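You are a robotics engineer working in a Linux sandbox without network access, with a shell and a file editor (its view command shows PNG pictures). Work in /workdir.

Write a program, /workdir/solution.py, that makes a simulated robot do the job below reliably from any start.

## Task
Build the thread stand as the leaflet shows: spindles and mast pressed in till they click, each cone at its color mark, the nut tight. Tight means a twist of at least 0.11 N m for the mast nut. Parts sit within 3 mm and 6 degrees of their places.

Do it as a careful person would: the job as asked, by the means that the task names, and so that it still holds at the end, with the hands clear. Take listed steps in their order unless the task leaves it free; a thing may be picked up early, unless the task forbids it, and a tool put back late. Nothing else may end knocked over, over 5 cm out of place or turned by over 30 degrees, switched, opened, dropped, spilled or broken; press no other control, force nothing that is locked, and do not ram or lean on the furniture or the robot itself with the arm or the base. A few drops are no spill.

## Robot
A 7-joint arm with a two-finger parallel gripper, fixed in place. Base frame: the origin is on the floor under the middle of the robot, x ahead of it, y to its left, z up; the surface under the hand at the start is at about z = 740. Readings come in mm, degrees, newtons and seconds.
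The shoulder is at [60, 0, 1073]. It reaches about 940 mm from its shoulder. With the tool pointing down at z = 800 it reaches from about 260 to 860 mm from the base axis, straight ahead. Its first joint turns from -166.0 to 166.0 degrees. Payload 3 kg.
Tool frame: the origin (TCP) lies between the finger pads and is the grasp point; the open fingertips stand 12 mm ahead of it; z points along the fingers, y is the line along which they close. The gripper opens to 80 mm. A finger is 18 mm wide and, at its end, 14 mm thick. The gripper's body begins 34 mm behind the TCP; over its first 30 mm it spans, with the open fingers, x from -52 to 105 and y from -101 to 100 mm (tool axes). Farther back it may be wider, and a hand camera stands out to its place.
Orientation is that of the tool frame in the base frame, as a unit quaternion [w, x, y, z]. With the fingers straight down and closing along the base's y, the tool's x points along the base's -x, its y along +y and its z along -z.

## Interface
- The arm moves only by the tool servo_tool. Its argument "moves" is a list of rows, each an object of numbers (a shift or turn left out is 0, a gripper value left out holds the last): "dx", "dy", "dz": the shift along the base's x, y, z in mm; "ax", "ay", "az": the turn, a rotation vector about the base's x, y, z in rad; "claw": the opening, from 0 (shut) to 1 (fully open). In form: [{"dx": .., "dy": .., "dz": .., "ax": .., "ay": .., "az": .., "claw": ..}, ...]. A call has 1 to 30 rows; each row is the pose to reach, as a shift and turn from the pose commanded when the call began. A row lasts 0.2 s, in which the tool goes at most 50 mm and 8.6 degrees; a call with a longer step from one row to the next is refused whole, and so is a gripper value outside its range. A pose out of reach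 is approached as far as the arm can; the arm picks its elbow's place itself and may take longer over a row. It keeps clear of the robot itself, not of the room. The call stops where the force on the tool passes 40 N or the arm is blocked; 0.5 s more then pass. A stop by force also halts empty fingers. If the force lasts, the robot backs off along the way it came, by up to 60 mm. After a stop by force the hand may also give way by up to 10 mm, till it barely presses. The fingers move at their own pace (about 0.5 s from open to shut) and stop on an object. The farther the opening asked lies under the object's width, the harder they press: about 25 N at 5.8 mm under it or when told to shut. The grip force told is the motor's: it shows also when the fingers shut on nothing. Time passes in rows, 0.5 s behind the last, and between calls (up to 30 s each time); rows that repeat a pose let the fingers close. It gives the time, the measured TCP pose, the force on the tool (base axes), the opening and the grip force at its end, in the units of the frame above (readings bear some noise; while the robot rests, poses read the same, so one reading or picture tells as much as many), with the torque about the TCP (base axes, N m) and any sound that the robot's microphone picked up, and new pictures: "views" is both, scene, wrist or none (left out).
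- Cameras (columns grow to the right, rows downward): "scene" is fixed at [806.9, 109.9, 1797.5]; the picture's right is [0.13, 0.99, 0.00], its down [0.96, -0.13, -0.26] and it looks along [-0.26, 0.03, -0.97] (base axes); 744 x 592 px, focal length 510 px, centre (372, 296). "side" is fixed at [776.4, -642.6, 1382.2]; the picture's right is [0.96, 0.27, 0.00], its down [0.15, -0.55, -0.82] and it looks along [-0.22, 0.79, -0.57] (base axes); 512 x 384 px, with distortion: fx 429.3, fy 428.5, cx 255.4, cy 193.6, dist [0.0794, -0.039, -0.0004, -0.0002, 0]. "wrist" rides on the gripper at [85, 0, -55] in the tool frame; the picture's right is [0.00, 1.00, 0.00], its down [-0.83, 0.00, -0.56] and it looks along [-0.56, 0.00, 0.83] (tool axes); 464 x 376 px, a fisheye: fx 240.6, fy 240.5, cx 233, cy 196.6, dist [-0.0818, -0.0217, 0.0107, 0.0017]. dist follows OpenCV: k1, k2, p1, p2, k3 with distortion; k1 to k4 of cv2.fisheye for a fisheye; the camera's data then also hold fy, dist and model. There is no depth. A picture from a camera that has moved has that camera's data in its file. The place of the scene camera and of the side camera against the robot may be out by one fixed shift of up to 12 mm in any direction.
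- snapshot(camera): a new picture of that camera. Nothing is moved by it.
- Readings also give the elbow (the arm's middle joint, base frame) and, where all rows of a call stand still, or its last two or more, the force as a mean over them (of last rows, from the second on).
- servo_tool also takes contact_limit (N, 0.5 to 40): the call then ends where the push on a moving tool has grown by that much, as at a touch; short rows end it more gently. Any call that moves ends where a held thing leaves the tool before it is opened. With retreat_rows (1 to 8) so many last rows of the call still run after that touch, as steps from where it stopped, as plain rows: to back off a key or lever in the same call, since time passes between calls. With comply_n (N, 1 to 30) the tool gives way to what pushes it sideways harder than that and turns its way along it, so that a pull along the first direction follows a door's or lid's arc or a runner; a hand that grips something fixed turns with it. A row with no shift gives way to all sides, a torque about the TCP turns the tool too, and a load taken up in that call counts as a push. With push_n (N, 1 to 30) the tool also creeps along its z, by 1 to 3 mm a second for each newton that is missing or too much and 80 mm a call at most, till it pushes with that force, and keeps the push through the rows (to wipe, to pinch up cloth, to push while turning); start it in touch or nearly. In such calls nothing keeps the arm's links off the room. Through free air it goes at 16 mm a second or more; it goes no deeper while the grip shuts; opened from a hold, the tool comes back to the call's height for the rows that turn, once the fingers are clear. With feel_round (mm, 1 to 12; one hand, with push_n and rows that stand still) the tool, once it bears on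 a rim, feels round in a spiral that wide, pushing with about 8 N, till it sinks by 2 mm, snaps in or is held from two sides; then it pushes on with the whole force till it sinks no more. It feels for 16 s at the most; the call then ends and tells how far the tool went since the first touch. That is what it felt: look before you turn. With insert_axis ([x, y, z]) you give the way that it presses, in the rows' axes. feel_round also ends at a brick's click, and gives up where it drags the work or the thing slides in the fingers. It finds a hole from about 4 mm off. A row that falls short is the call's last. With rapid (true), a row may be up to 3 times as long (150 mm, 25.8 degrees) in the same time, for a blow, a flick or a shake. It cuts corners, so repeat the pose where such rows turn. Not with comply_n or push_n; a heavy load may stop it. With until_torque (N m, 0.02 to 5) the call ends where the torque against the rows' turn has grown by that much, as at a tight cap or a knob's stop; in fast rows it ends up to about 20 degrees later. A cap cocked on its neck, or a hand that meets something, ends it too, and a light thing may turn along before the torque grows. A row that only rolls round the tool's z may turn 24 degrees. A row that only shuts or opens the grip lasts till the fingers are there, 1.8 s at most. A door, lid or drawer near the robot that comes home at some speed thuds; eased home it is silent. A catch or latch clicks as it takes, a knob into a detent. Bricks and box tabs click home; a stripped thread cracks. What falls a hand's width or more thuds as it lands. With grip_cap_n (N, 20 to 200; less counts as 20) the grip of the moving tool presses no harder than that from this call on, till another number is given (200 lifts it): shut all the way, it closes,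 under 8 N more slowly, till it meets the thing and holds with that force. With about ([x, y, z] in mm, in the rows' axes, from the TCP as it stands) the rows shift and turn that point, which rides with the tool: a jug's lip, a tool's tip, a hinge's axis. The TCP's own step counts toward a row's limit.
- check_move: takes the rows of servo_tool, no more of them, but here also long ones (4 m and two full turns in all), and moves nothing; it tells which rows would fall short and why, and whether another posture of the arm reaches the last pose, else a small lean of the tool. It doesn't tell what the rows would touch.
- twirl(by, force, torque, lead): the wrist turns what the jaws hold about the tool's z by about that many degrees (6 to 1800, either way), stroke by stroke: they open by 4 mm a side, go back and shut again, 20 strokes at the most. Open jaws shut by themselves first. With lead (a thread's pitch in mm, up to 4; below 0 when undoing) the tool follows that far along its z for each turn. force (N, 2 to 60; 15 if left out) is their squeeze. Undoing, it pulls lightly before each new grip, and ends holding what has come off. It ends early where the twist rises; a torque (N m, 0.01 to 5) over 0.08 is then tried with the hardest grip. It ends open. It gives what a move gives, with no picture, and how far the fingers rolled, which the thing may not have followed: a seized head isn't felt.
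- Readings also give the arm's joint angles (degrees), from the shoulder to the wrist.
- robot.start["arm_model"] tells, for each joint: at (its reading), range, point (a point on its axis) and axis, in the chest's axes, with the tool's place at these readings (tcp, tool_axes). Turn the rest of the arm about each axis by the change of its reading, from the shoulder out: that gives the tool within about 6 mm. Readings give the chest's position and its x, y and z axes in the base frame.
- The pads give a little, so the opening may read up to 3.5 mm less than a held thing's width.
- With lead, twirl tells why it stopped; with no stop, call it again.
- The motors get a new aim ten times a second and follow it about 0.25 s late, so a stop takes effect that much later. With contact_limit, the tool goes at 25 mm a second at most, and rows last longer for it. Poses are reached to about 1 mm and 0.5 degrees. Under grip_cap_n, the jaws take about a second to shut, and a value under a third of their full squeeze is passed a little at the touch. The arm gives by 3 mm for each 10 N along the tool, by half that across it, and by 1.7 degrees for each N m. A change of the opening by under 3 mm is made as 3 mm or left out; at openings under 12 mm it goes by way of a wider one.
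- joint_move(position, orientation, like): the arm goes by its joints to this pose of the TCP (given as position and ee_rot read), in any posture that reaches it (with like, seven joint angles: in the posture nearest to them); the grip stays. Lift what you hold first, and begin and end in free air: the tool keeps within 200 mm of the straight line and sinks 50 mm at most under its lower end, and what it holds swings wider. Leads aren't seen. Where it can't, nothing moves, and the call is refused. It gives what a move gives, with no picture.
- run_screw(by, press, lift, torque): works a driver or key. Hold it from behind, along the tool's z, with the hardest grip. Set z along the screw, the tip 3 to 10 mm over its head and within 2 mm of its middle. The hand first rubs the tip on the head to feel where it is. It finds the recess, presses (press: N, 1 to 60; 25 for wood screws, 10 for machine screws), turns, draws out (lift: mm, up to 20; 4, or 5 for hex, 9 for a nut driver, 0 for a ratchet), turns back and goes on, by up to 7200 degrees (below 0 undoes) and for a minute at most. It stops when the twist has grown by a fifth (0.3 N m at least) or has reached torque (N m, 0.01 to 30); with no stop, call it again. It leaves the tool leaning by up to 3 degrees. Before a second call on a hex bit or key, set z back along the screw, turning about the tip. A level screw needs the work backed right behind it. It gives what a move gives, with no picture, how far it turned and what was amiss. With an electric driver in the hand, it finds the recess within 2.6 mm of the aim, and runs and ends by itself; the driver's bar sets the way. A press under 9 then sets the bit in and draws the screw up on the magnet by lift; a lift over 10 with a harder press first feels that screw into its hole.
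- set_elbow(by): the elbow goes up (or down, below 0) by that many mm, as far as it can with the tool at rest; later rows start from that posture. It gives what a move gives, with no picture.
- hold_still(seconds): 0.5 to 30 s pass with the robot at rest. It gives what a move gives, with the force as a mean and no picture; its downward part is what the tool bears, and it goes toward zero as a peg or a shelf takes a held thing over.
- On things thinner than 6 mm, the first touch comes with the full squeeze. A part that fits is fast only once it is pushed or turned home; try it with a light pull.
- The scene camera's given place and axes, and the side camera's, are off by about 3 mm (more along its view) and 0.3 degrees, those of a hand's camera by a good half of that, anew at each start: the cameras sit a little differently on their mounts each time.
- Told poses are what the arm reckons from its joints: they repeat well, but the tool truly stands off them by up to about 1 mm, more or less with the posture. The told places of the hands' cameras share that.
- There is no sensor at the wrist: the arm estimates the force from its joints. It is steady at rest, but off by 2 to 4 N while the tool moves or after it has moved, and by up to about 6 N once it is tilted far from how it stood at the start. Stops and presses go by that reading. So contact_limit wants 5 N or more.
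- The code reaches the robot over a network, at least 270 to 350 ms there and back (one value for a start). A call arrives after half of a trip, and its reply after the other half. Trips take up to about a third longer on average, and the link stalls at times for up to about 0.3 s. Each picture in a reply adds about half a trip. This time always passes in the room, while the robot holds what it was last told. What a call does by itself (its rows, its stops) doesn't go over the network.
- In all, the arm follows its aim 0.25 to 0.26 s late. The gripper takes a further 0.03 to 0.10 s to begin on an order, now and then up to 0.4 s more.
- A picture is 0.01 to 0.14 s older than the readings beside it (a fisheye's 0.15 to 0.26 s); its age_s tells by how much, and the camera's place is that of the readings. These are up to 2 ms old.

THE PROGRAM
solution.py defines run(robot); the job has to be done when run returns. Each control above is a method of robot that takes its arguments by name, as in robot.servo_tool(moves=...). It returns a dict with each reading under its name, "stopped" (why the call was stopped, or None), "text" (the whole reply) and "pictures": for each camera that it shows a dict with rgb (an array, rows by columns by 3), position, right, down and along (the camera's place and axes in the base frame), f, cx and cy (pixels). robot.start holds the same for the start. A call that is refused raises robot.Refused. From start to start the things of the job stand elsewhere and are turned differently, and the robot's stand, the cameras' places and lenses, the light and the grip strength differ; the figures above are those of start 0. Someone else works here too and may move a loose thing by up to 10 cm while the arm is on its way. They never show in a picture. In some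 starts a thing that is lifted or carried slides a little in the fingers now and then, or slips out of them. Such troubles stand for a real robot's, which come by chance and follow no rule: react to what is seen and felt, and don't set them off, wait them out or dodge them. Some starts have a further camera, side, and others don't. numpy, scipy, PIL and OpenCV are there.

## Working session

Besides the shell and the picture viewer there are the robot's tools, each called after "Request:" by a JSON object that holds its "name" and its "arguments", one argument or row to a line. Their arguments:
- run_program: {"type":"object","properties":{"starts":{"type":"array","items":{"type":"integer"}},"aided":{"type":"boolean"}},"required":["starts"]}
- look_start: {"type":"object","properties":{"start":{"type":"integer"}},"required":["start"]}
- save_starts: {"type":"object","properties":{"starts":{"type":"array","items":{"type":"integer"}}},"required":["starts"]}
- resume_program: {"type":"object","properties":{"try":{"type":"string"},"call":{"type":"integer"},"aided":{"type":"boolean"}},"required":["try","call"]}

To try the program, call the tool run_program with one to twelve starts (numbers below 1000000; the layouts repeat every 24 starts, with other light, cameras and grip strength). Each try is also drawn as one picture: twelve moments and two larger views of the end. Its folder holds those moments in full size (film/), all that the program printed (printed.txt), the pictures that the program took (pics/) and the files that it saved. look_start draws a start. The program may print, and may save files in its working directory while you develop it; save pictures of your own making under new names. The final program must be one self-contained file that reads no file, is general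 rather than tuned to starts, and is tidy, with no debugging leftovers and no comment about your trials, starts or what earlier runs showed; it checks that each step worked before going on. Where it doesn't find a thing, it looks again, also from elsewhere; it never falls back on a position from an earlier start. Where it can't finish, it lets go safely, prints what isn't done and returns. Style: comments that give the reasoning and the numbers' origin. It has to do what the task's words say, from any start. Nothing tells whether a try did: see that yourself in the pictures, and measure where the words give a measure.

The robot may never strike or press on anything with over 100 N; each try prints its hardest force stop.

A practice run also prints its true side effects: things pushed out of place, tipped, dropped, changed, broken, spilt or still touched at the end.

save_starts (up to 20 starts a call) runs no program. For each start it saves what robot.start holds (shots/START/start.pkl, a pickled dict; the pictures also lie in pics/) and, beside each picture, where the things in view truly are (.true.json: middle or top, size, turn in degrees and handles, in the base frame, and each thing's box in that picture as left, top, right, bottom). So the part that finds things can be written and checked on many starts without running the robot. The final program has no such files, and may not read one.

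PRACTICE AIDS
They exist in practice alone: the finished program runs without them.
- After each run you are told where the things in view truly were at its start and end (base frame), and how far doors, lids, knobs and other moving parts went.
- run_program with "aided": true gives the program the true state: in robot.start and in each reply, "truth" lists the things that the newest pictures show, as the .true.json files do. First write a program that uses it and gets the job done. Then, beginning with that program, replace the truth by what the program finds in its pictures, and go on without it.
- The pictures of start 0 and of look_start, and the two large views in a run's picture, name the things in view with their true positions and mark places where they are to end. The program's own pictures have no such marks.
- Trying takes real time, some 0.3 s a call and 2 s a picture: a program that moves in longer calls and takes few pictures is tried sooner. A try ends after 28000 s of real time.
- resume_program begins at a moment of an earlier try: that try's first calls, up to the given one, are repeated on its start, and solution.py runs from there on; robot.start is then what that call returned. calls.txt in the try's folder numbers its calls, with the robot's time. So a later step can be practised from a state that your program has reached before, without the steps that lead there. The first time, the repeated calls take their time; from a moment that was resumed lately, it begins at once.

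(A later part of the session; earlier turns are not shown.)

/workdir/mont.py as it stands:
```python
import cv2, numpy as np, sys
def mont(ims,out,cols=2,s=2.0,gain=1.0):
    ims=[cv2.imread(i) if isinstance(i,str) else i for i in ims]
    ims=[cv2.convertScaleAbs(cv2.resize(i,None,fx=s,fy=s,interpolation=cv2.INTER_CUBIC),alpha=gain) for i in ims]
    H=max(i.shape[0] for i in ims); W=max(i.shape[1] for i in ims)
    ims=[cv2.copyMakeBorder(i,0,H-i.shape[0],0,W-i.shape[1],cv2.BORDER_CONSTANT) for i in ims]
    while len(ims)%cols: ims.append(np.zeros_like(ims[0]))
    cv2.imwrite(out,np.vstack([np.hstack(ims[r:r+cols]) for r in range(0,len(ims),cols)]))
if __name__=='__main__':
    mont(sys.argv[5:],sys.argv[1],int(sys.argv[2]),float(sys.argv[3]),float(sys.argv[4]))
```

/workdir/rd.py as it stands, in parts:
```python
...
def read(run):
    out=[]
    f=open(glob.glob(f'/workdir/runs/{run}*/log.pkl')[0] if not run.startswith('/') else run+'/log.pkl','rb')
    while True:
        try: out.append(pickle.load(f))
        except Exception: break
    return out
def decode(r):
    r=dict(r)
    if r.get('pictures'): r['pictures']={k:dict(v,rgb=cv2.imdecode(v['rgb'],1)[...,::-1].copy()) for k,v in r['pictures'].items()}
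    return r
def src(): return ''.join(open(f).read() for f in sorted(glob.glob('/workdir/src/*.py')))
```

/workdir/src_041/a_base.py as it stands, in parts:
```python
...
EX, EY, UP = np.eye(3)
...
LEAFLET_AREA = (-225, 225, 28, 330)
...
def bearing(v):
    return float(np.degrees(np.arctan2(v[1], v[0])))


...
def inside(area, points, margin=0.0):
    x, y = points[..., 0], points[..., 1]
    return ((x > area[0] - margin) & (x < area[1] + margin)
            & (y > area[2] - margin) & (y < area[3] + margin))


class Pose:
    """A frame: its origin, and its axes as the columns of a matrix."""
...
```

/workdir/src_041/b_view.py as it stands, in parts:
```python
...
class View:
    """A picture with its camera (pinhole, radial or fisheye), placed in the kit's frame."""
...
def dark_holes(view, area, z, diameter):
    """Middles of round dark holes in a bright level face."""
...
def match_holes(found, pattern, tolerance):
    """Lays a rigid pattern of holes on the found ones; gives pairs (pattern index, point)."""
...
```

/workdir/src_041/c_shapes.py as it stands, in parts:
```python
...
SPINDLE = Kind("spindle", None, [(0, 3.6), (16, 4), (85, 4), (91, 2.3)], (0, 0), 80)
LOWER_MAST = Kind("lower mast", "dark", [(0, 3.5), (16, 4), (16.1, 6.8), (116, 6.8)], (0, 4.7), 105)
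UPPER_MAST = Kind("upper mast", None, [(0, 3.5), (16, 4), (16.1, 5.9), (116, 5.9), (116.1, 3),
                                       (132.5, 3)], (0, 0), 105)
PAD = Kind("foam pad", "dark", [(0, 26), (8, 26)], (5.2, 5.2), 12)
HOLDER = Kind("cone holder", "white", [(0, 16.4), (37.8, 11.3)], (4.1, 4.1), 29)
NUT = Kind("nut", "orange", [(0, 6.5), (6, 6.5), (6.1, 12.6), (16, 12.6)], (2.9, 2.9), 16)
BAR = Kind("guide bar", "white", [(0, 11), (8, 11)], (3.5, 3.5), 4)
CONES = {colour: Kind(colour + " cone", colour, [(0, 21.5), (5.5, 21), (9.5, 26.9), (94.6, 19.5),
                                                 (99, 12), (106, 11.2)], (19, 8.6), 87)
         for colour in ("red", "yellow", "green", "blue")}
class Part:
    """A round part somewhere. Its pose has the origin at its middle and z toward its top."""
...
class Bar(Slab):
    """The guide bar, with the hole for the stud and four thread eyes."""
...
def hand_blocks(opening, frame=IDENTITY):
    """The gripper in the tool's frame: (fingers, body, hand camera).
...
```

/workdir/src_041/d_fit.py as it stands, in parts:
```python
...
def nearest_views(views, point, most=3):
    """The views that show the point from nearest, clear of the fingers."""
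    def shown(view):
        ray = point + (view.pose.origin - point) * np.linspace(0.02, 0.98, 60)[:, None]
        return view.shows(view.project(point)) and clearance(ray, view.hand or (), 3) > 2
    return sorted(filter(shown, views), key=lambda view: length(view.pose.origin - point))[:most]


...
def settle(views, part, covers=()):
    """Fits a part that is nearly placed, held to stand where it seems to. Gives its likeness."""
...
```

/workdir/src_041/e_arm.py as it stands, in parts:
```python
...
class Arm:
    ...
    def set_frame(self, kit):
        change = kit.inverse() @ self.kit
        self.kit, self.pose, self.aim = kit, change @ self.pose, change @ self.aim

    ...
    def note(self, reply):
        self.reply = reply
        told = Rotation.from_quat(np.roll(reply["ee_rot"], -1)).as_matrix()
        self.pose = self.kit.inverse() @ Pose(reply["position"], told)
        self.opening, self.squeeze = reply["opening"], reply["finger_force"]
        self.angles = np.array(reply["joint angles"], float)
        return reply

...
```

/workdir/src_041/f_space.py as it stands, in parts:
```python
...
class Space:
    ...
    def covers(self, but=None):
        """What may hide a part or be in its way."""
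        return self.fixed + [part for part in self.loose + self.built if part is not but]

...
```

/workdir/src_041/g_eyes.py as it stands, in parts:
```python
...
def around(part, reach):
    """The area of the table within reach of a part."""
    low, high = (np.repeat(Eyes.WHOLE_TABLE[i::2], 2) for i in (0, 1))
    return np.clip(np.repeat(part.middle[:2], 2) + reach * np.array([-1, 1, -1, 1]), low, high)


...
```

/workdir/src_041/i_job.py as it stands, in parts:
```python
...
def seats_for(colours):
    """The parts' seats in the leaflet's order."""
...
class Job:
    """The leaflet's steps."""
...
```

```bash
cd /workdir; cat rd.py; cat > /tmp/p.py <<'EOF'
from rd import *
L=read('041_start188'); n=0; last=None
for name,kw,r in L:
    if name in('state','tag','start') or 'refused' in r: continue
    n+=1
    if 'joint angles' in r and name!='check_move':
        a=np.array(r['joint angles'])
        if (last is None or abs(a[2]-last[2])>12 or 58<n<66 or 664<n<673) and n<840:
            print(n,name,r['position'],a,r['elbow']); last=a
    if name=='check_move' and n in (672,673,680): print(n,r['text'][:600])
EOF
python3 - < /tmp/p.py; sed -n 1,95p src/e_arm.py; grep -n "DROP\|UNWIND" runs/041_start188/log.txt | cut -c1-200
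```

```text
import pickle, cv2, glob, numpy as np
def read(run):
    out=[]
    f=open(glob.glob(f'/workdir/runs/{run}*/log.pkl')[0] if not run.startswith('/') else run+'/log.pkl','rb')
    while True:
        try: out.append(pickle.load(f))
        except Exception: break
    return out
def decode(r):
    r=dict(r)
    if r.get('pictures'): r['pictures']={k:dict(v,rgb=cv2.imdecode(v['rgb'],1)[...,::-1].copy()) for k,v in r['pictures'].items()}
    return r
def src(): return ''.join(open(f).read() for f in sorted(glob.glob('/workdir/src/*.py')))
2 servo_tool [377.6, 466.5, 977.1] [ 44.4   9.2  11.6 121.8  -2.4  49.  -32.6] [141.0, 103.0, 1372.1]
14 servo_tool [398.6, 462.2, 894.6] [ 60.   18.6  -6.2 122.2   3.   39.6  31.6] [157.0, 150.0, 1346.0]
23 servo_tool [34.3, 562.4, 911.8] [ 81.8  15.4  10.9 124.3  -4.2  40.5   5.4] [68.0, 161.9, 1355.9]
44 servo_tool [49.5, 373.5, 959.5] [ 65.1 -22.5  28.4 158.   15.7  43.   -9.9] [2.0, -33.1, 1393.1]
59 servo_tool [379.6, 571.1, 770.2] [  33.2   46.3   24.9  109.9  -28.7   15.8 -104. ] [275.0, 182.1, 1237.1]
60 servo_tool [380.0, 564.2, 794.2] [  30.7   42.8   27.2  112.6  -27.8   17.2 -104.8] [272.0, 169.0, 1255.1]
62 servo_tool [-120.6, 502.4, 772.0] [ 91.6  31.2  15.7 128.1 -20.   23.   33.2] [31.0, 230.9, 1302.1]
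63 servo_tool [-120.5, 502.3, 772.0] [ 91.8  31.2  15.6 128.1 -19.9  22.9  33.7] [31.0, 230.9, 1302.1]
64 servo_tool [-120.8, 502.4, 752.8] [ 93.   34.   14.1 127.  -21.2  21.1  34.7] [26.9, 242.0, 1290.1]
65 servo_tool [-120.8, 502.4, 752.9] [ 92.9  34.   14.1 127.  -21.2  21.1  34.7] [26.9, 242.0, 1290.1]
70 servo_tool [-40.7, 582.3, 896.1] [ 72.2  23.5  28.4 117.9 -16.2  42.3 -39.4] [81.9, 194.8, 1334.0]
83 servo_tool [491.7, 446.2, 871.1] [ 37.9  27.9   8.4 111.4  -5.9  41.2 -55.4] [226.0, 145.2, 1314.0]
94 servo_tool [-1.1, 582.6, 895.9] [ 67.5  22.9  29.2 119.1 -16.6  41.9 -42.8] [94.9, 189.9, 1336.1]
107 servo_tool [417.2, 445.7, 870.2] [ 39.6  21.4  11.6 122.8  -6.9  36.5 -49. ] [196.0, 134.1, 1338.0]
118 servo_tool [38.8, 582.7, 896.1] [ 63.5  22.4  29.2 119.7 -16.5  41.6 -46.5] [108.1, 184.9, 1338.0]
133 servo_tool [342.2, 446.6, 855.9] [ 41.   18.   16.  131.7  -9.1  31.4 -55.8] [175.9, 131.0, 1348.9]
142 servo_tool [78.9, 582.9, 896.1] [ 58.1  22.8  30.6 119.6 -16.9  41.9 -50.8] [124.0, 182.0, 1337.1]
188 servo_tool [-20.4, 337.3, 834.7] [ 48.8  -1.5  55.9 165.5   4.6  15.3 -64.6] [33.9, 74.2, 1389.9]
192 servo_tool [51.1, 318.5, 782.9] [ 57.3  12.   21.8 164.9 -47.6   6.  -24. ] [110.0, 135.0, 1366.1]
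201 servo_tool [342.0, 445.7, 879.6] [ 22.1  17.4  34.8 131.5 -17.1  35.5 -65.4] [190.0, 103.0, 1354.2]
220 servo_tool [153.5, 411.7, 762.3] [ 47.   24.7  21.9 146.7 -41.4  13.5 -27.3] [175.0, 168.2, 1328.0]
234 servo_tool [74.7, 522.0, 834.6] [ 46.6  25.8  39.3 131.4 -31.3  32.  -39.8] [155.9, 178.0, 1330.0]
238 servo_tool [138.4, 486.0, 783.2] [ 50.4  27.4  25.8 135.9 -32.3  22.   -0.9] [167.0, 186.0, 1318.8]
266 servo_tool [356.8, 302.7, 778.4] [ 29.8  19.4  11.8 149.4 -19.2  12.1  14.8] [209.1, 105.0, 1343.9]
270 servo_tool [267.9, 446.6, 894.5] [ 37.6   8.4  26.9 138.9  -7.1  33.6  24.9] [131.0, 101.9, 1375.0]
289 servo_tool [238.7, 299.0, 776.9] [ 42.3  13.9   9.9 161.8 -27.7   5.1  34.7] [165.1, 115.0, 1360.1]
293 servo_tool [342.7, 446.0, 893.8] [ 32.2  13.7  25.1 131.6  -9.7  36.4  19.6] [166.0, 108.0, 1361.9]
326 servo_tool [575.0, 307.9, 843.2] [ 18.7  28.5  12.2 116.3  -9.6  36.    7.1] [264.0, 87.9, 1312.0]
350 servo_tool [114.1, 562.0, 922.7] [ 33.1  23.4  52.8 122.5 -26.2  46.1 -77.3] [167.1, 149.0, 1343.1]
368 servo_tool [263.1, 433.7, 928.0] [-30.9 -12.4  96.8 140.2  19.3  40.  -39.2] [36.0, 110.0, 1380.0]
371 servo_tool [250.3, 354.1, 903.8] [-10.1 -23.9  77.5 153.4  38.8  38.8 -10.9] [-35.9, 99.1, 1369.0]
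374 servo_tool [276.0, 354.8, 904.1] [ -0.6  -9.4  61.5 152.7  15.3  32.9 -87.3] [47.8, 73.2, 1391.1]
377 servo_tool [274.4, 383.6, 858.2] [-53.2 -14.1 118.3 148.   27.3  28.  -44.5] [49.1, 135.0, 1370.1]
380 servo_tool [256.3, 325.6, 811.8] [ -72.8  -11.8  138.8  157.6   30.1   15.5 -208.5] [75.2, 136.2, 1369.8]
391 servo_tool [274.0, 383.1, 857.9] [-48.8 -16.5 114.5 147.7  32.7  29.  -48.7] [36.0, 142.1, 1365.8]
394 servo_tool [256.0, 325.5, 811.7] [ -72.9  -11.7  138.9  157.7   29.7   15.4 -208.1] [75.0, 134.9, 1370.0]
408 servo_tool [295.0, 355.5, 789.4] [-102.6  -18.3  164.9  147.9   54.5   15.1 -165.9] [119.0, 166.2, 1348.0]
421 servo_tool [269.4, 363.9, 831.5] [ -38.9  -28.5  112.6  156.3    0.2    9.2 -101.3] [-31.0, 171.1, 1336.0]
422 servo_tool [269.2, 363.7, 871.6] [-24.2 -24.2  95.7 157.2  -6.   15.6 -99.5] [-31.1, 130.9, 1358.0]
426 servo_tool [272.8, 382.9, 858.9] [-45.1 -18.7 111.4 147.5  35.9  30.3 -50.3] [23.0, 145.9, 1362.8]
429 servo_tool [255.1, 324.9, 812.3] [ -71.2  -11.7  137.3  157.8   30.5   15.8 -208.5] [73.1, 134.8, 1370.0]
448 servo_tool [248.9, 363.4, 880.3] [-42.9  -5.4 119.8 152.8 -75.4  46.5 -33.2] [57.1, 100.0, 1383.7]
451 servo_tool [147.2, 357.9, 789.2] [-47.  -23.9 140.1 149.  -47.1  38.5 -27.4] [-28.1, 172.0, 1336.0]
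500 servo_tool [266.6, 445.3, 953.5] [-5.39e+01  1.00e-01  1.19e+02  1.38e+02  2.00e-01  4.14e+01 -8.53e+01] [95.0, 74.1, 1388.9]
503 servo_tool [266.9, 445.9, 868.0] [ -63.8  -17.2  131.3  138.6   25.5   31.7 -103.3] [51.0, 158.0, 1359.0]
670 servo_tool [-121.6, 432.2, 858.8] [ -25.5  -12.7  140.5  143.1   17.    28.1 -169.3] [-35.8, 104.0, 1366.9]
672 would fall short: row 6, 7, 8, 9, 10 (row 6: the arm would meet the robot's body; short by 8.0 mm and 0.0 degrees; another posture of the arm reaches the last pose)
673 would fall short: row 6, 7, 8, 9, 10 (row 6: the arm would meet the robot's body; short by 8.0 mm and 0.0 degrees; another posture of the arm reaches the last pose)
680 would fall short: row 6, 7, 8, 9, 10 (row 6: the arm would meet the robot's body; short by 8.0 mm and 0.0 degrees; another posture of the arm reaches the last pose)
832 servo_tool [-149.7, 505.5, 859.2] [ -43.3  -21.2  156.5  127.4   14.8   34.2 -138. ] [-52.0, 151.0, 1340.1]


# ---------------------------------------------------------------------------- the arm

class Joints:
    """The arm's model: which poses it reaches with the elbow up, and where its links then are."""

    MARGINS = np.array([6, 6, 6, 2, 8, 6, 8])       # kept from the joints' limits

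    def __init__(self, start):
        model = start["arm_model"]
        chest = Pose(start["chest position"], np.array(start["chest axes"], float).T)
        self.at = np.radians(model["at"])
        self.low, self.high = np.radians(np.array(model["range"], float).T
                                         + [self.MARGINS, -self.MARGINS])
        self.points = chest.out(np.array(model["point"], float))
        self.axes = unit(np.array(model["axis"], float) @ chest.axes.T)
        tool_axes = Rotation.from_matrix(np.array(model["tool_axes"], float).T).as_matrix()
        self.tool = chest @ Pose(model["tcp"], tool_axes)
        self.shoulder = self.points[1]

    def forward(self, q):
        """For rows of joint angles: the joints' points and axes, the TCP and the tool's axes."""
        axes, shift = np.tile(np.eye(3), (len(q), 1, 1)), np.zeros((len(q), 3))
        joint_points, joint_axes = [], []
        for point, axis, angle in zip(self.points, self.axes, (q - self.at).T):
            joint_points.append(axes @ point + shift)
            joint_axes.append(axes @ axis)
            axes = axes @ Rotation.from_rotvec(angle[:, None] * axis).as_matrix()
            shift = joint_points[-1] - axes @ point
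        return (np.stack(joint_points, 1), np.stack(joint_axes, 1),
                axes @ self.tool.origin + shift, axes @ self.tool.axes)

    def solve(self, poses):
        """For poses in the base frame: whether each is reached, and with which joint angles."""
        goal, goal_axes = np.array([p.origin for p in poses]), np.array([p.axes for p in poses])
        first = np.array([bearing(p.origin - 200 * p.axes[:, 2] - self.shoulder) for p in poses])
        heading = np.array([heading_and_lean(p.axes)[0] for p in poses])
        q = np.tile([0.0, 10, 0, 110, 0, 60, 0], (len(poses), 1))
        q[:, 0], q[:, 6] = first, wrap(first - heading, -45)
        q = np.radians(q)
        free = np.array([1, 1, 0, 1, 1, 1, 1])      # the third joint at 0 keeps the elbow up
        for _ in range(30):
            points, axes, tcp, tool_axes = self.forward(q)
            miss = np.c_[(goal - tcp) / 300, Rotation.from_matrix(
                goal_axes @ tool_axes.transpose(0, 2, 1)).as_rotvec()]
            rates = np.concatenate([np.cross(axes, tcp[:, None] - points) / 300, axes], 2)
            rates = rates * free[:, None]
            step = rates @ np.linalg.solve(rates.transpose(0, 2, 1) @ rates + 0.002 * np.eye(6),
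                                           miss[..., None])
            q = np.clip(q + np.clip(step[..., 0], -0.35, 0.35), self.low, self.high)
        # An elbow bent by less than 35 degrees is nearly stretched and holds the tool badly.
        return (abs(miss).max(axis=1) < 0.004) & (q[:, 3] > np.radians(35)), q


class Slipped(Failed):
    """The held thing has left the fingers."""


class Arm:
    """The robot's calls in the kit's frame, with the commanded pose kept track of."""

    FAST, CAREFUL, SLOW = 45.0, 20.0, 4.0       # mm a row

    def __init__(self, robot):
        self.robot = robot
        self.joints = Joints(robot.start)
        self.kit, self.mount, self.white = IDENTITY, np.zeros(6), np.ones(3)
        self.note(robot.start)
        self.aim = self.pose

    def set_frame(self, kit):
        change = kit.inverse() @ self.kit
        self.kit, self.pose, self.aim = kit, change @ self.pose, change @ self.aim

    @property
    def shoulder(self):
        return self.kit.into(self.joints.shoulder)

    def note(self, reply):
        self.reply = reply
        told = Rotation.from_quat(np.roll(reply["ee_rot"], -1)).as_matrix()
        self.pose = self.kit.inverse() @ Pose(reply["position"], told)
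        self.opening, self.squeeze = reply["opening"], reply["finger_force"]
        self.angles = np.array(reply["joint angles"], float)
        return reply

    def reaches(self, poses):
        """Whether each pose is reached, and points that then lie 50 mm deep in the forearm."""
        reached, angles = self.joints.solve([self.kit @ p for p in poses])
        points, axes = self.joints.forward(angles)[:2]
        core = np.linspace(points[:, 4], points[:, 3], 8, axis=1)
        # Toward the wrist it is cranked to one side, along the sixth joint.
        return reached, self.kit.into(np.hstack([core, core[:, :4] + 80 * axes[:, 5:6]]))

142:[363 t576] DROP lower mast row 11 of 25 foot [-172.2 -204.9  767. ] way [27.4  0.  -0. ]
```

```bash
cd /workdir; grep -n "" runs/041_start183/log.txt | sed -n 30,48p | cut -c1-170; ls runs/041_start179/pics | sed -n 18,26p; ls runs/041_start183/pics | sed -n 30,42p; grep -n "def dark_holes" -A42 src/d_fit.py src/b_view.py | cut -d- -f3- | head -70; grep -n "^class Bar" -A32 src/c_shapes.py
```

```text
30:[97 t187]     servo_tool {'contact_limit': 7} z 765.3 F [-0.9 -0.4  0.5] op 0.0 []
31:[98 t189]     servo_tool {'contact_limit': 5} z 763.4 F [-0.2 -0.3  0.8] op 0.0 ['stopped in row 6: touch']
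32:[100 t192]     servo_tool {'contact_limit': 10} z 764.1 F [-0.2  0.1 -1.7] op 0.0 []
33:[102 t196] make_room FAILED Lost it was pushed out of a tight place guide bar [-45.9 -24.8 753.8] T0.1/-169 yaw 6.9
34:[102 t196] guide bar: it was pushed out of a tight place
35:[112 t209] noted guide bar [' [-45.5 -24.7 753.8] T0.0/-42 yaw 6.8 ']
36:[115 t215] look_at guide bar [-45.6 -24.7 753.6] T0.0/1 yaw 6.9 L 0.91 was [0.1 0.  0.2] 
37:[115 t215] SEARCH guide bar [-45.6 -24.7 753.6] T0.0/1 yaw 6.9
38:[115 t215] take FAILED Blocked the hand can't get at it guide bar [-45.6 -24.7 753.6] T0.0/1 yaw 6.9
39:[117 t228]     servo_tool {'contact_limit': 5} z 769.2 F [0.8 0.1 1.8] op 0.0 ['stopped in row 18: touch']
40:[120 t233] make_room FAILED Lost it was pushed out of a tight place guide bar [-45.6 -24.7 753.6] T0.0/1 yaw 6.9
41:[120 t233] guide bar: it was pushed out of a tight place
42:[130 t247] noted guide bar []
43:[154 t278] noted guide bar []
44:[190 t345] noted guide bar []
45:[190 t345] SEARCH False
46:[214 t399] noted guide bar []
47:[250 t466] noted guide bar []
48:[250 t466] SEARCH False
021_wrist.png
026_wrist.json
026_wrist.png
030_wrist.json
030_wrist.png
033_wrist.json
033_wrist.png
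037_wrist.json
037_wrist.png
044_wrist.png
048_wrist.json
048_wrist.png
051_wrist.json
051_wrist.png
055_wrist.json
055_wrist.png
058_wrist.json
058_wrist.png
063_wrist.json
063_wrist.png
067_wrist.json
067_wrist.png
src/b_view.py:117:def dark_holes(view, area, z, diameter):
    """Middles of round dark holes in a bright level face."""
    plan = Plan(view, area, z, diameter / 12)
    grey = cv2.GaussianBlur(plan.rgb.mean(axis=2), (0, 0), 1.0)
    # Closing with a disc wider than the hole gives the brightness of the face round it.
    depth = 1 - grey / (cv2.morphologyEx(grey, cv2.MORPH_CLOSE, disc(11)) + 1)
    count, labels, stats, _ = cv2.connectedComponentsWithStats(
        ((depth > 0.4) & plan.valid).astype(np.uint8))
    holes = []
    for i in range(1, count):
        _, _, width, height, size = stats[i]
        if 35 < size < 230 and max(width, height) < 1.4 * min(width, height) \
                and size > 0.62 * width * height:
            rows, columns = np.nonzero(cv2.dilate((labels == i).astype(np.uint8), disc(2)))
            weight = np.clip(depth[rows, columns] - 0.2, 0, 0.35)
            holes.append(plan.point(columns @ weight / weight.sum(), rows @ weight / weight.sum()))
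    return np.array(holes).reshape(-1, 3)


def match_holes(found, pattern, tolerance):
    """Lays a rigid pattern of holes on the found ones; gives pairs (pattern index, point)."""
    best, best_cost = [], np.inf
    for i, j in zip(*np.triu_indices(len(pattern), 1)):
        span = pattern[j] - pattern[i]
        gaps = np.linalg.norm(found[:, None] - found[None], axis=-1)
        for a, b in zip(*np.nonzero(abs(gaps - length(span)) < tolerance)):
            axes = turn(UP * (bearing(found[b] - found[a]) - bearing(span)))
            laid = (pattern - (pattern[i] + pattern[j]) / 2) @ axes.T + (found[a] + found[b]) / 2
            miss = np.linalg.norm(laid[:, None] - found[None], axis=-1)
            cost = np.minimum(miss.min(axis=1), tolerance).sum()
            cost += 0.2 * tolerance * (1 - axes[0, 0])      # of two equal ones, the less turned
            if cost < best_cost:
                best_cost = cost
                best = [(k, found[m.argmin()]) for k, m in enumerate(miss) if m.min() < tolerance]
    return best


def kit_in_scene(view):
    """The kit's frame as the scene camera shows it, and how well it matches (up to 1).

    The wooden board with the white base and bar on it is matched at every turn. Wood is
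    told from the grey table and the white parts by red exceeding blue.
    """
212:class Bar(Slab):
213-    """The guide bar, with the hole for the stud and four thread eyes."""
214-
215-    KIND, BLOCK, CORNER = BAR, Block((-130, 130, -11, 11, -4, 4)), 5
216-    HOLES = np.array([[x, 0.0, 4.0] for x in (0, -112.5, -37.5, 37.5, 112.5)])
217-    RADII = (3.5, 2.3, 2.3, 2.3, 2.3)
218-
219-
220-class Base(Slab):
221-    """The stand's base. It starts with its middle at PLACE, but it lies loose on the board."""
222-
223-    PLACE = np.array([0.0, -113.0, (BOARD + BASE) / 2])
224-    KIND = Kind("base", "white", [(0, 50), (22, 50)], (0, 0), None)
225-    BLOCK, CORNER = Block((-152.1, 152.1, -50.2, 50.2, -11, 11)), 12
226-    HOLES, RADII, LIT_TOP = BASE_HOLES - PLACE, [4.25] * 5, True
227-
228-
229-class Board(Slab):
230-    """The board that the kit is laid out on, with the holes of its rack. It lies loose, too."""
231-
232-    PLACE = np.array([0.0, -125.2, (TABLE + BOARD) / 2])
233-    KIND = Kind("board", None, [(0, 160), (9, 160)], (0, 0), None)
234-    BLOCK, CORNER = Block((-409.4, 409.4, -159.7, 159.7, -4.5, 4.5)), 8
235-    HOLES, RADII = RACK_HOLES - PLACE, [4.25] * 6
236-
237-
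238-class Seat:
239-    """Where a part belongs: the part as it sits there, and the rod that it goes onto or into."""
240-
241-    def __init__(self, part, onto=None):
242-        self.part, self.kind, self.onto = part, part.kind, onto
243-        # How far it sinks from the first touch on.
244-        self.entry = (HOLE_DEPTH if part.kind.rod
```

```bash
cd /workdir; ls runs/041_start179/pics/*.png | sed -n 18,24p; ls runs/041_start183/pics/*.png | sed -n 30,36p; python3 mont.py v/a.png 3 1 1 $(ls runs/041_start179/pics/*.png | sed -n 20,22p) $(ls runs/041_start183/pics/*.png | sed -n 32,34p)
```

```text
runs/041_start179/pics/055_wrist.png
runs/041_start179/pics/058_wrist.png
runs/041_start179/pics/063_wrist.png
runs/041_start179/pics/067_wrist.png
runs/041_start179/pics/083_wrist.png
runs/041_start179/pics/087_wrist.png
runs/041_start179/pics/090_wrist.png
runs/041_start183/pics/129_wrist.png
runs/041_start183/pics/132_wrist.png
runs/041_start183/pics/136_wrist.png
runs/041_start183/pics/139_wrist.png
runs/041_start183/pics/150_wrist.png
runs/041_start183/pics/153_wrist.png
runs/041_start183/pics/156_wrist.png
```

View /workdir/v/a.png

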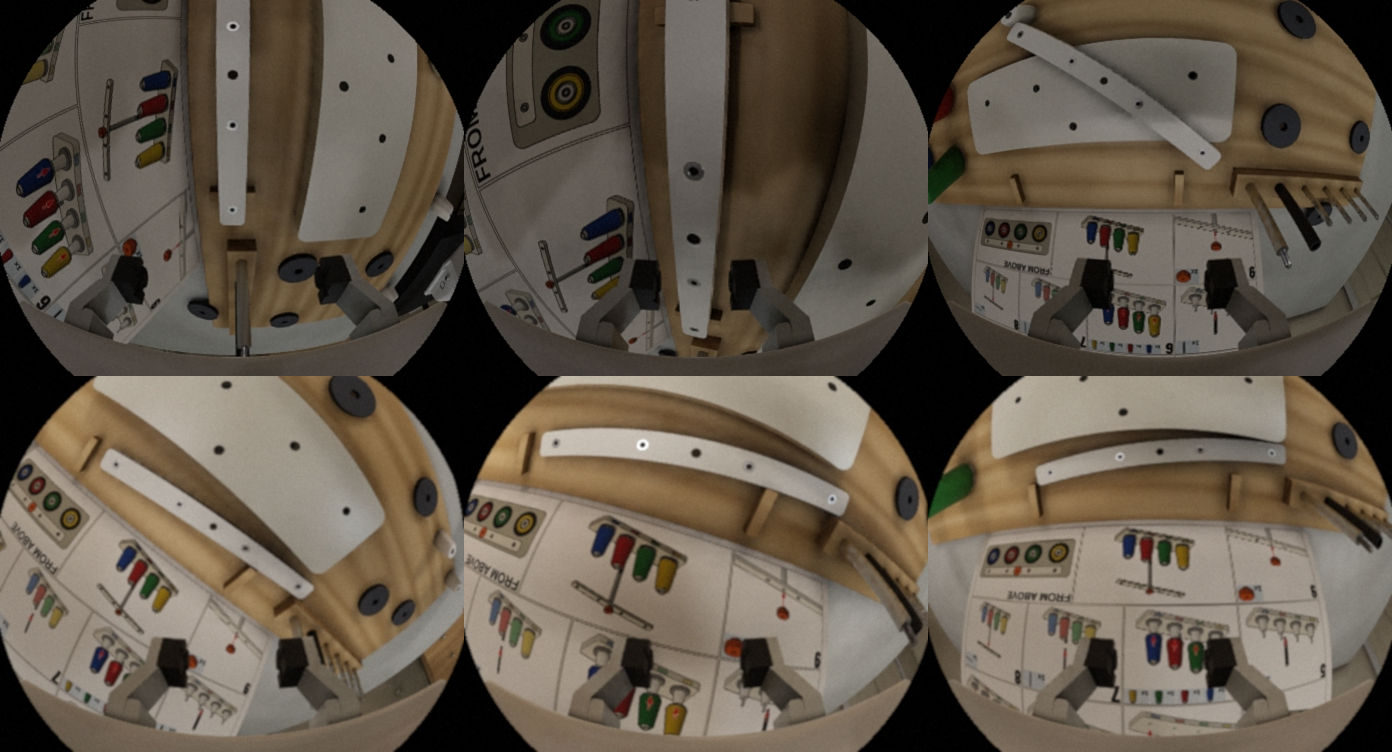

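```bash
cd /workdir; cat off.py | head -30; cat > views.py <<'EOF'
"""views_of(run, n0, n1) -> (job, views) for offline replay of wrist pictures with call numbers n0..n1"""
from rd import *
exec(src())
np.set_printoptions(precision=1, suppress=True, linewidth=200)
K={k.name:k for k in (SPINDLE,LOWER_MAST,UPPER_MAST,PAD,HOLDER,NUT,BAR,*CONES.values())}
def thing(t):
    p=Bar(t[1]) if t[0]=='guide bar' else Part(K[t[0]],t[1]); p.pose=Pose(t[1],t[2]); return p
def D(p): return None if p is None else f'{p.kind.name} {p.middle} T{p.tilt:.1f}/{bearing(p.axis):.0f}'+(f' yaw {bearing(p.pose.axes[:,0]):.1f}' if p.kind is BAR else '')
class FakeRobot:
    class Refused(Exception): pass
    def check_move(s,**k): return dict(text='')
def views_of(run,n0,n1):
    L=read(run); rb=FakeRobot(); rb.start=L[0][2]; job=Job(rb); views=[]; pic=None; S=None; last=None; n=0
    for name,kw,r in L:
        if name=='state':
            if kw['n']<=n1: S=kw; 
            n=kw['n']
        if n>n1: break
        if 'position' in r and name!='check_move': last=r
        if name=='snapshot' and 'wrist' in r['pictures']: pic=r
        if name=='tag' and kw['name']=='look' and n0<=kw['n']<=n1:
            v=View(decode(pic)['pictures']['wrist'],Pose(*kw['kit']),kw['mount'],kw['white']); t=Pose(*kw['tool'])
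            f,b,_=hand_blocks(kw['opening'],t); v.hand,v.tool,v.n=f+b[:3],t,kw['n']; views.append(v)
    a=job.arm; a.set_frame(Pose(*S['kit'])); a.note(last); a.aim=Pose(*S['aim']); a.mount,a.white=S['mount'],S['white']
    steps=seats_for(('yellow','green','red','blue')); job.seats=steps; job.space.stand=[s.part for s in steps]
    job.space.built=[s.part for s in steps[:len(steps)-S['nleft']]]; job.space.loose=[thing(t) for t in S['things']]
    job.space.load=S['load'] and thing(S['load']); job.lost=S['lost'] and thing(S['lost']); job.hands.width=S['width']
    return job,views
EOF
cat > /tmp/p.py <<'EOF'
from views import *
job,views=views_of('041_start183',121,130)
area=around(job.lost,190); known=job.space.floors[2:]+job.space.covers()
print(len(views),D(job.lost))
for view,z in product(views,(757,769)):
    holes=dark_holes(view,area,z,5.5); h=holes[~inside(LEAFLET_AREA,holes)]
    pairs=match_holes(h[:40],Bar.HOLES,2.5)
    print(view.n,z,len(h),[(i,p[:2]) for i,p in pairs])
    if len(pairs)>=3:
        along=Bar.HOLES[[i for i,_ in pairs],0]; way,middle=np.polyfit(along,np.array([p for _,p in pairs]),1)
        bar,score=settle(nearest_views(views,middle) or [view],Bar(middle-4*UP,bearing(way)),known); print('   ',D(bar),score)
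EOF
OMP_NUM_THREADS=1 python3 - < /tmp/p.py
```

```text
"""An offline job on the fake robot: job(run, built count)."""
from rd import *
exec(src())
from fake import Fake
import time
np.set_printoptions(precision=1,suppress=True,linewidth=200)
def job(run,n):
    L=read(run); k=[k for m,k,r in L if m=='tag'][10]
    f=Fake(0); f.start=decode(L[0][2]); f.p=np.array(f.start['position'],float); f.R=Rotation.from_quat(np.roll(f.start['ee_rot'],-1))
    j=Job(f); j.arm.set_frame(Pose(*k['kit'])); j.seats=seats_for(('yellow','green','red','blue'))
    j.space.stand=[s.part for s in j.seats]; j.space.built=j.space.stand[:n]; return j
def hl(p): h,l=heading_and_lean(p.axes); return f'h{h:.0f} l{length(l):.0f}'
3 guide bar [-31.5 -38.9 753.6] T0.0/1 yaw 6.9
124 757 4 [(0, array([-31.1, -39. ])), (2, array([-68.5, -41.6]))]
124 769 4 [(0, array([-66.6, -42.4])), (3, array([-31.2, -39.9]))]
127 757 8 [(0, array([ 81.1, -29.2])), (1, array([-31.1, -39.3]))]
127 769 8 [(1, array([-112.1, -126.8])), (2, array([ -36.5, -127.1])), (3, array([  39.4, -127.2])), (4, array([ 115.2, -127.3]))]
    guide bar [   1.5 -127.1  765. ] T0.0/0 yaw -0.1 0.0
130 757 6 [(0, array([  36. , -130.5])), (1, array([-31.1, -39.3]))]
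130 769 6 [(1, array([-114. , -127.7])), (2, array([ -38.2, -127.8])), (3, array([  37.5, -127.7]))]
    guide bar [  -0.4 -127.8  765. ] T0.0/0 yaw -0.0 0.0
```

```bash
cd /workdir; f() { grep -n -A$3 DROP runs/041_start$1/log.txt | sed -n "$2" | grep -v "noted\|\] [a-z ]*: \|look_again" | cut -d- -f2- | cut -c1-165; }; echo == 177; f 177 1,60p 200
```

```text
== 177
341.1  -51.6  775.1] way [ 19.5 -18.8  -0. ]
[131 t220] bring FAILED Slipped it slipped out of the fingers
[131 t220] fit FAILED Slipped it slipped out of the fingers
[150 t256] look_at FAILED Lost it isn't where it was last seen spindle [-459.5 -175.   768.3] T64.3/55
[157 t282] look_at FAILED Lost it isn't where it was last seen spindle [-479.6 -227.6  752.1] T79.5/-78
[163 t300] look_at FAILED Lost it isn't where it was last seen spindle [-456.2 -220.6  769.1] T117.5/129
[169 t318] look_at spindle [-486.1  -87.9  747.7] T94.6/-97 L 0.32 was [ 2.3 -6.4  0.1] 
[169 t318] SEARCH spindle [-486.4  -87.7  747.6] T94.6/-97
[176 t333] look_at FAILED Lost it isn't where it was last seen spindle [-486.4  -87.7  747.6] T94.6/-97
[176 t333] take FAILED Lost it isn't where it was last seen spindle [-486.4  -87.7  747.6] T94.6/-97
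[192 t369] look_at spindle [-510.8 -113.1  744. ] T90.0/-90 L 0.27 was [ -2.8 -13.9   4.8] 
[192 t369] SEARCH spindle [-510.9  -98.2  744. ] T90.0/-90
[192 t369] take FAILED Blocked the hand can't get at it spindle [-510.9  -98.2  744. ] T90.0/-90
[197 t380] look_at guide bar [-498.5 -150.   745.3] T0.2/90 yaw 89.7 L 0.88 was [-1.3  0.5 -1.3] 
[203 t388]     servo_tool {'contact_limit': 7} z 753.8 F [ 1.3 -1.5  0.4] op 40.0 []
[205 t392] TOOK guide bar head 89 lean 0 slant 0 op 20.9 28.7 load [0.1 0.  9.2]
[208 t397]     servo_tool {'contact_limit': 5} z 753.9 F [ 0.6 -0.5  1. ] op 20.9 ['stopped in row 8: touch']
[211 t401] SET DOWN guide bar [-476.1 -189.9  744. ] T0.0/0 yaw 89.9 head 90 lean 1
[211 t401] MADE ROOM
[218 t413] look_at FAILED Lost it isn't where it was last seen spindle [-510.9  -98.2  744. ] T90.0/-90
[218 t413] take FAILED Lost it isn't where it was last seen spindle [-510.9  -98.2  744. ] T90.0/-90
[236 t451] look_at spindle [-485.1 -269.2  744. ] T90.0/-90 L 0.57 was [-3.8 -2.8 -0. ] 
[236 t451] SEARCH spindle [-485.2 -274.4  744. ] T90.0/90
[243 t465] look_at spindle [-485.2 -273.6  744. ] T90.0/90 L 0.29 was [ 0.1 -0.7 -0. ] 
[249 t486]     servo_tool {'contact_limit': 7} z 753.5 F [-0.6 -1.2  2.7] op 47.8 []
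[250 t487]     servo_tool {'contact_limit': 5} z 752.2 F [-1.1 -0.8  3.1] op 48.1 ['stopped in row 5: touch']
[255 t493] take FAILED Lost the fingers closed to 0 mm spindle [-485.2 -274.4  744. ] T90.0/90
[272 t536] look_at FAILED Lost it isn't where it was last seen spindle [-435.7 -156.8  744. ] T90.0/-89
[278 t557] look_at FAILED Lost it isn't where it was last seen spindle [-434.4 -269.3  744. ] T90.0/-89
[284 t575] look_at FAILED Lost it isn't where it was last seen spindle [-435.  -220.7  744. ] T90.0/91
[291 t600] look_at spindle [-438.5 -102.5  743.9] T90.0/91 L 0.33 was [ 1.2 -5.2  5.6] 
[291 t600] SEARCH spindle [-438.6  -97.2  743.9] T90.0/-90
[299 t613] look_at spindle [-434.7 -100.8  744. ] T90.0/-89 L 0.09 was [-3.9  3.7 -0. ] 
[302 t620] take FAILED Lost it isn't where it was last seen spindle [-438.6  -97.2  743.9] T90.0/-90
[319 t656] look_at spindle [-283.4  -50.5  753. ] T90.0/150 L 0.72 was [-2.1 -2.4 -0. ] 
[319 t656] SEARCH spindle [-283.3  -50.8  753. ] T90.0/-31
[327 t671] look_at spindle [-284.8  -53.3  753. ] T90.0/-29 L 0.57 was [ 1.5  2.5 -0. ] 
[333 t689]     servo_tool {'contact_limit': 7} z 764.5 F [-0.6 -1.4  0.2] op 47.6 []
[334 t691]     servo_tool {'contact_limit': 5} z 762.7 F [-0.1 -0.3 -0.1] op 47.6 ['stopped in row 6: touch']
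[339 t698] take FAILED Lost the fingers closed to 17 mm spindle [-283.3  -50.8  753. ] T90.0/-31
```

```bash
cd /workdir; awk -F'[[ ]' '$2>339' runs/041_start177/log.txt | grep "take FAILED\|TOOK\|SET\|make_room" | cut -c1-150; python3 mont.py v/a.png 3 1 1 $(ls runs/041_start177/pics/1[34]*.png | head -3) $(ls runs/041_start177/pics/3[23]*.png | tail -3)
```

```text
[356 t733] take FAILED Blocked the hand can't get at it spindle [-307.2  -40.   753. ] T90.0/-11
[357 t746] make_room FAILED Failed the arm was stopped: out of reach spindle [-307.2  -40.   753. ] T90.0/-11
[358 t748] take FAILED Blocked the hand can't get at it spindle [-307.2  -40.   753. ] T90.0/-11
[363 t771] make_room FAILED Lost it was pushed out of a tight place spindle [-307.2  -40.   753. ] T90.0/-11
[379 t811] take FAILED Blocked the hand can't get at it spindle [-306.5  -34.6  747. ] T97.4/163
[379 t811] make_room FAILED Lost the hand can't get at it spindle [-306.5  -34.6  747. ] T97.4/163
[395 t848] take FAILED Blocked the hand can't get at it spindle [-307.3  -34.4  754.8] T88.7/165
[395 t848] make_room FAILED Lost the hand can't get at it spindle [-307.3  -34.4  754.8] T88.7/165
[411 t881] take FAILED Blocked the hand can't get at it spindle [-309.7  -40.3  753. ] T90.0/174
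[416 t906] make_room FAILED Lost it was pushed out of a tight place spindle [-309.7  -40.3  753. ] T90.0/174
[529 t1172] take FAILED Lost the fingers closed to 0 mm spindle [-246.3   16.9  781.7] T90.2/-180
[565 t1242] take FAILED Lost the fingers closed to 0 mm spindle [-304.1  -25.6  770.9] T67.2/-3
[682 t1503] take FAILED Lost the fingers closed to 0 mm spindle [-258.1   16.6  782. ] T89.8/180
[715 t1573] take FAILED Lost it isn't where it was last seen spindle [-356.9   11.4  762.9] T82.1/-3
[829 t1836] take FAILED Lost the fingers closed to 0 mm spindle [-248.9   16.8  782.5] T90.1/180
[936 t2069] take FAILED Lost the fingers closed to 0 mm spindle [-256.2   16.4  782.3] T90.3/-0
[1036 t2257] take FAILED Lost the fingers closed to 0 mm spindle [-244.3   16.6  782.2] T90.1/180
[1072 t2331] take FAILED Lost the fingers closed to 0 mm spindle [-296.5  -32.   774.1] T118.0/174
```

View /workdir/v/a.png

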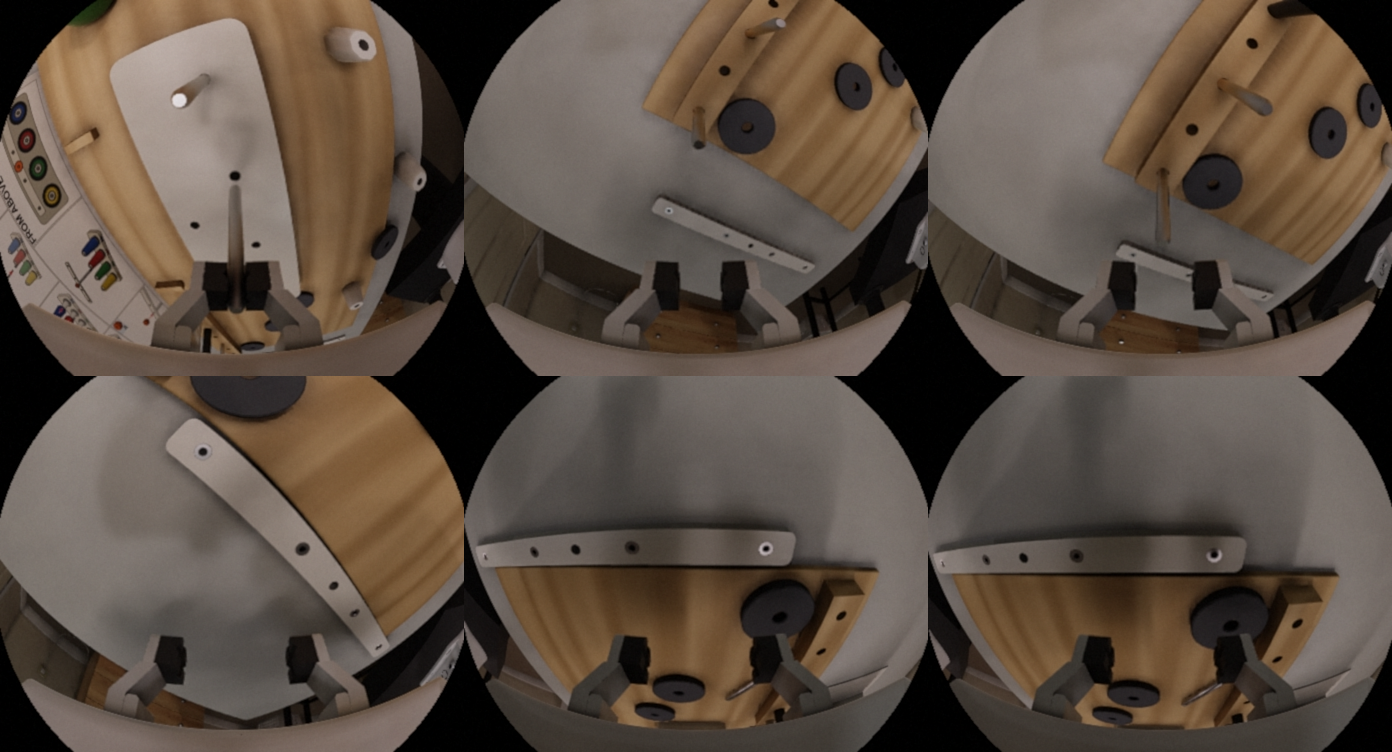

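```bash
cd /workdir; sed -n '/^def streaks/,$p' src/d_fit.py
```

```text
def streaks(view, kind, area):
    """Yields rods lying flat where the view has a streak of their size, the clearest first.

    A rod differs from the floor on both its sides, and unlike the edges of the furniture it ends.
    """
    step, radius = 2.0, kind.width / 2
    plan = Plan(view, area, BOARD + radius + 5, step)
    tone = cv2.GaussianBlur(np.log(plan.rgb + DARK) @ TONE, (0, 0), radius / 3 / step)
    free = plan.valid & ~inside(LEAFLET_AREA, plan.points, -8)
    free &= view.project(plan.points)[..., 1] < 0.66 * len(view.rgb)        # above the fingers
    grid = np.dstack(np.meshgrid(*map(np.arange, free.shape[::-1]))).astype(np.float32)
    half = kind.height / 2 / step
    x, y = np.meshgrid(*[np.arange(-int(half) - 14, int(half) + 15)] * 2)
    headings, scores = np.arange(0, 180, 6), []
    for heading in headings:
        along, across = compass(heading)[:2], compass(heading + 90)[:2]
        left, right = (tone - sample(tone, grid + side * across * (radius + 3) / step)
                       for side in (-1, 1))
        ridge = np.maximum((left * right).sum(axis=2), 0)
        ridge = ridge / (ridge + 0.12 ** 2) * free
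        t, on_line = x * along[0] + y * along[1], abs(x * across[0] + y * across[1]) < 1
        body, *ends = (cv2.filter2D(ridge, -1, np.float32(mask / mask.sum())) for mask in (
            on_line & (abs(t) < 0.9 * half), on_line & (abs(t - half - 9) < 5),
            on_line & (abs(t + half + 9) < 5)))
        scores.append(body - 0.6 * np.maximum(*ends))
    scores = np.array(scores)
    while scores.max() > 0.2:
        i, row, column = np.unravel_index(scores.argmax(), scores.shape)
        rod = Part(kind, plan.point(column, row), compass(headings[i]))
        scores[:, rod.distance(plan.points) < 4] = 0
        yield rod


def raised(rod, eye, heights):
    """The rod with its ends moved along their lines of sight to other heights."""
    ends = [end + (eye - end) * (z - end[2]) / (eye - end)[2]
            for end, z in zip((rod.point(0), rod.point(rod.kind.height)), heights)]
    return Part(rod.kind, (ends[0] + ends[1]) / 2, ends[1] - ends[0])


def find_fallen_rod(views, kind, area, covers, earlier):
    """A rod that lies or leans somewhere, as a list of one or none.

    What the earlier views show at the same place belongs to the furniture.
    """
    def merit(rod):
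        before = likeness(nearest_views(earlier, rod.middle), rod, covers)[0]
        sunk = max(0.0, -clearance(rod.skin(10), covers, 0) - 3)
        near = nearest_views(views, rod.middle)
        if not near or clearance(rod.middle[None], covers, 1) < 0:
            return 0.0
        return (likeness(near, rod, covers)[0] - 0.4 * (1 - colour_share(near, rod))
                - max(0.0, before - 0.15) - sunk / 10)

    tried = []
    for view in views:
        for rod in islice(streaks(view, kind, area), 8):
            eye = view.pose.origin
            flat = raised(rod, eye, [floor_under(rod.middle) + kind.width / 2] * 2)
            before = likeness(nearest_views(earlier, flat.middle), flat, covers)[0]
            tried.append((slide([view], flat, 2.5, covers)[1] - before, flat, eye))
    best = ([], 0.7 * ROD_SEEN)       # a close look will tell
    for _, flat, eye in sorted(tried, key=lambda t: -t[0])[:5]:
        near = nearest_views(views, flat.middle) or views
        levels = flat.middle[2] + np.array([-22, -9, 0, 8, 15, 22, 32, 45])
        levels = levels[levels > TABLE]
        rods = [raised(flat, eye, heights) for heights in product(levels, repeat=2)]
        rods.sort(key=lambda rod: 0.002 * abs(rod.tilt - 90) - likeness(near, rod, covers)[0])
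        for rod in [flat] + rods[:2]:
            rod = right_way_round(near, rod, covers)
            if merit(rod) > best[1]:
                best = ([rod], merit(rod))
    return best[0]


def flipped(part):
    return Part(part.kind, part.middle, -part.axis)


def settle_rod(views, rod, covers):
    """Fits a fallen rod: across its length, then along it, where only its ends tell."""
    rod = fit(views, rod, (3, 3, 3, 4, 4, 4), covers)
    rod = slide(views, rod, 20, covers, ways=(rod.axis,))[0]
    rod = fit(views, rod, (3, 3, 3, 4, 4, 4), covers)
    # The pictures give the height of bright steel to about 6 mm only, so the floor has a say.
    points = np.linspace(rod.point(0), rod.point(rod.kind.height), 9)
    levels = np.maximum(floor_under(points), floor_under(rod.middle)) + rod.kind.width / 2
    gaps, eye = (points[:, 2] - levels)[[0, -1]], views[0].pose.origin
    could_lean = clearance(rod.skin(10), covers, 5) < 4
    if np.ptp(levels) == 0 and gaps.max() < (5 if could_lean else 14):      # it lies flat
        return fit(views, raised(rod, eye, levels[[0, -1]]), (3, 3, 0.1, 0.1, 0.1, 4), covers)
    if -9 < gaps.min() < 0:
        return raised(rod, eye, np.maximum(points[:, 2], levels)[[0, -1]])
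    return rod


def right_way_round(views, rod, covers):
    """A fallen rod, or the same with its ends swapped, whichever fits the views better."""
    return max((settle_rod(views, way, covers) for way in (rod, flipped(rod))),
               key=lambda way: likeness(views, way, covers)[0])
```

```bash
cd /workdir; g() { awk -F'[[ ]' -v n=$2 '$2>=n' runs/041_start$1/log.txt | grep "DROP\|take FAILED\|TOOK\|SET\|make_room\|SEARCH\|fit FAILED\|set_down F\|BUILT\|DRAG\|force" | cut -c1-140; }; echo == 181; grep -n DROP runs/041_start181/log.txt | cut -c1-100; g 181 $(grep "DROP lower" runs/041_start181/log.txt | head -1 | awk -F'[[ ]' '{print $2}') | head -20; echo == 187;  g 187 $(grep "DROP upper" runs/041_start187/log.txt | head -1 | awk -F'[[ ]' '{print $2}') | head -20; echo == 178; g 178 $(grep "DROP upper" runs/041_start178/log.txt | tail -1 | awk -F'[[ ]' '{print $2}') | head -20; grep -h "passed\|40 N" runs/041_start{178,180,181}/log.txt | cut -c1-200
```

```text
== 181
95:[264 t438] DROP spindle row 6 of 13 foot [-221.2 -105.9  787.9] way [ 14.6 -21.3   0. ]
178:[462 t755] DROP foam pad row 1 of 12 foot [-147.7 -251.7  774.5] way [ 9.1 10.3  0. ]
200:[517 t833] DROP foam pad row 5 of 35 foot [-336.5   37.   838.8] way [ 11.5 -25.2   0. ]
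292:[741 t1154] DROP lower mast row 6 of 25 foot [-224.8 -119.9  767. ] way [  0.  -27.4  -0. ]
305:[782 t1238] DROP lower mast row 12 of 23 foot [-65.5 -81.4 840.1] way [11.5  8.2  0. ]
[741 t1154] DROP lower mast row 6 of 25 foot [-224.8 -119.9  767. ] way [  0.  -27.4  -0. ]
[741 t1154] fit FAILED Slipped it slipped out of the fingers
[759 t1196] SEARCH lower mast [-215.2 -188.6  755.8] T90.0/-83
[780 t1233] TOOK lower mast head 98 lean 20 slant -70 op 12.9 44.2 load [3.2 0.  8. ]
[782 t1238] DROP lower mast row 12 of 23 foot [-65.5 -81.4 840.1] way [11.5  8.2  0. ]
[782 t1238] fit FAILED Slipped it slipped out of the fingers
[857 t1395] SEARCH False
[926 t1572] SEARCH False
== 187
[732 t1191] DROP upper mast row 9 of 14 foot [-40.6 -65.5 853.7] way [11.  -4.2 23.4]
[732 t1191] fit FAILED Slipped it slipped out of the fingers
[757 t1250] SEARCH upper mast [ 36.  -20.6 754.8] T90.0/179
[774 t1304] take FAILED Slipped it slipped out of the fingers upper mast [ 36.  -20.6 754.8] T90.0/179
[885 t1626] SEARCH upper mast [ 29.  -37.3 754.9] T90.0/20
[905 t1671] take FAILED Lost the fingers closed to 0 mm upper mast [ 29.  -37.3 754.9] T90.0/20
[928 t1731] SEARCH upper mast [ 14.1 -58.2 755. ] T91.4/6
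[928 t1731] take FAILED Blocked the hand can't get at it upper mast [ 14.1 -58.2 755. ] T91.4/6
[928 t1731] make_room FAILED Lost the hand can't get at it upper mast [ 14.1 -58.2 755. ] T91.4/6
[1010 t1917] SEARCH False
[1085 t2110] SEARCH False
== 178
[990 t1781] DROP upper mast row 5 of 28 foot [-120.7 -280.3  890.8] way [-15.1   2.6   0. ]
[990 t1781] set_down FAILED Slipped it slipped out of the fingers
[990 t1781] fit FAILED Slipped it slipped out of the fingers
[1015 t1835] SEARCH upper mast [ -92.2 -223.5  754.9] T90.0/-130
[1037 t1874] TOOK upper mast head 50 lean 10 slant -80 op 10.5 43.4 load [2.2 0.  8.6]
[1047 t1901] fit FAILED Lost it has not clicked yet and needs a new hold from above
[1136 t2121] SEARCH False
[1203 t2286] SEARCH False
[937 t1678]     servo_tool {'contact_limit': 5} z 762.2 F [ 2.   0.8 -1.8] op 29.1 ['stopped in row 5: the force on the tool passed its limit at 40 N (the readings are from after the stop)']
[433 t830]     servo_tool {'contact_limit': 34} z 834.6 F [-0.5  1.5  2.4] op 8.1 ['stopped in row 4: the force on the tool passed its limit at 45 N (the readings are from after the stop)']
[349 t585]     servo_tool {'contact_limit': 34} z 835.6 F [-4.1 -4.2  4.1] op 7.9 ['stopped in row 5: the force on the tool passed its limit at 44 N (the readings are from after the stop)']
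```

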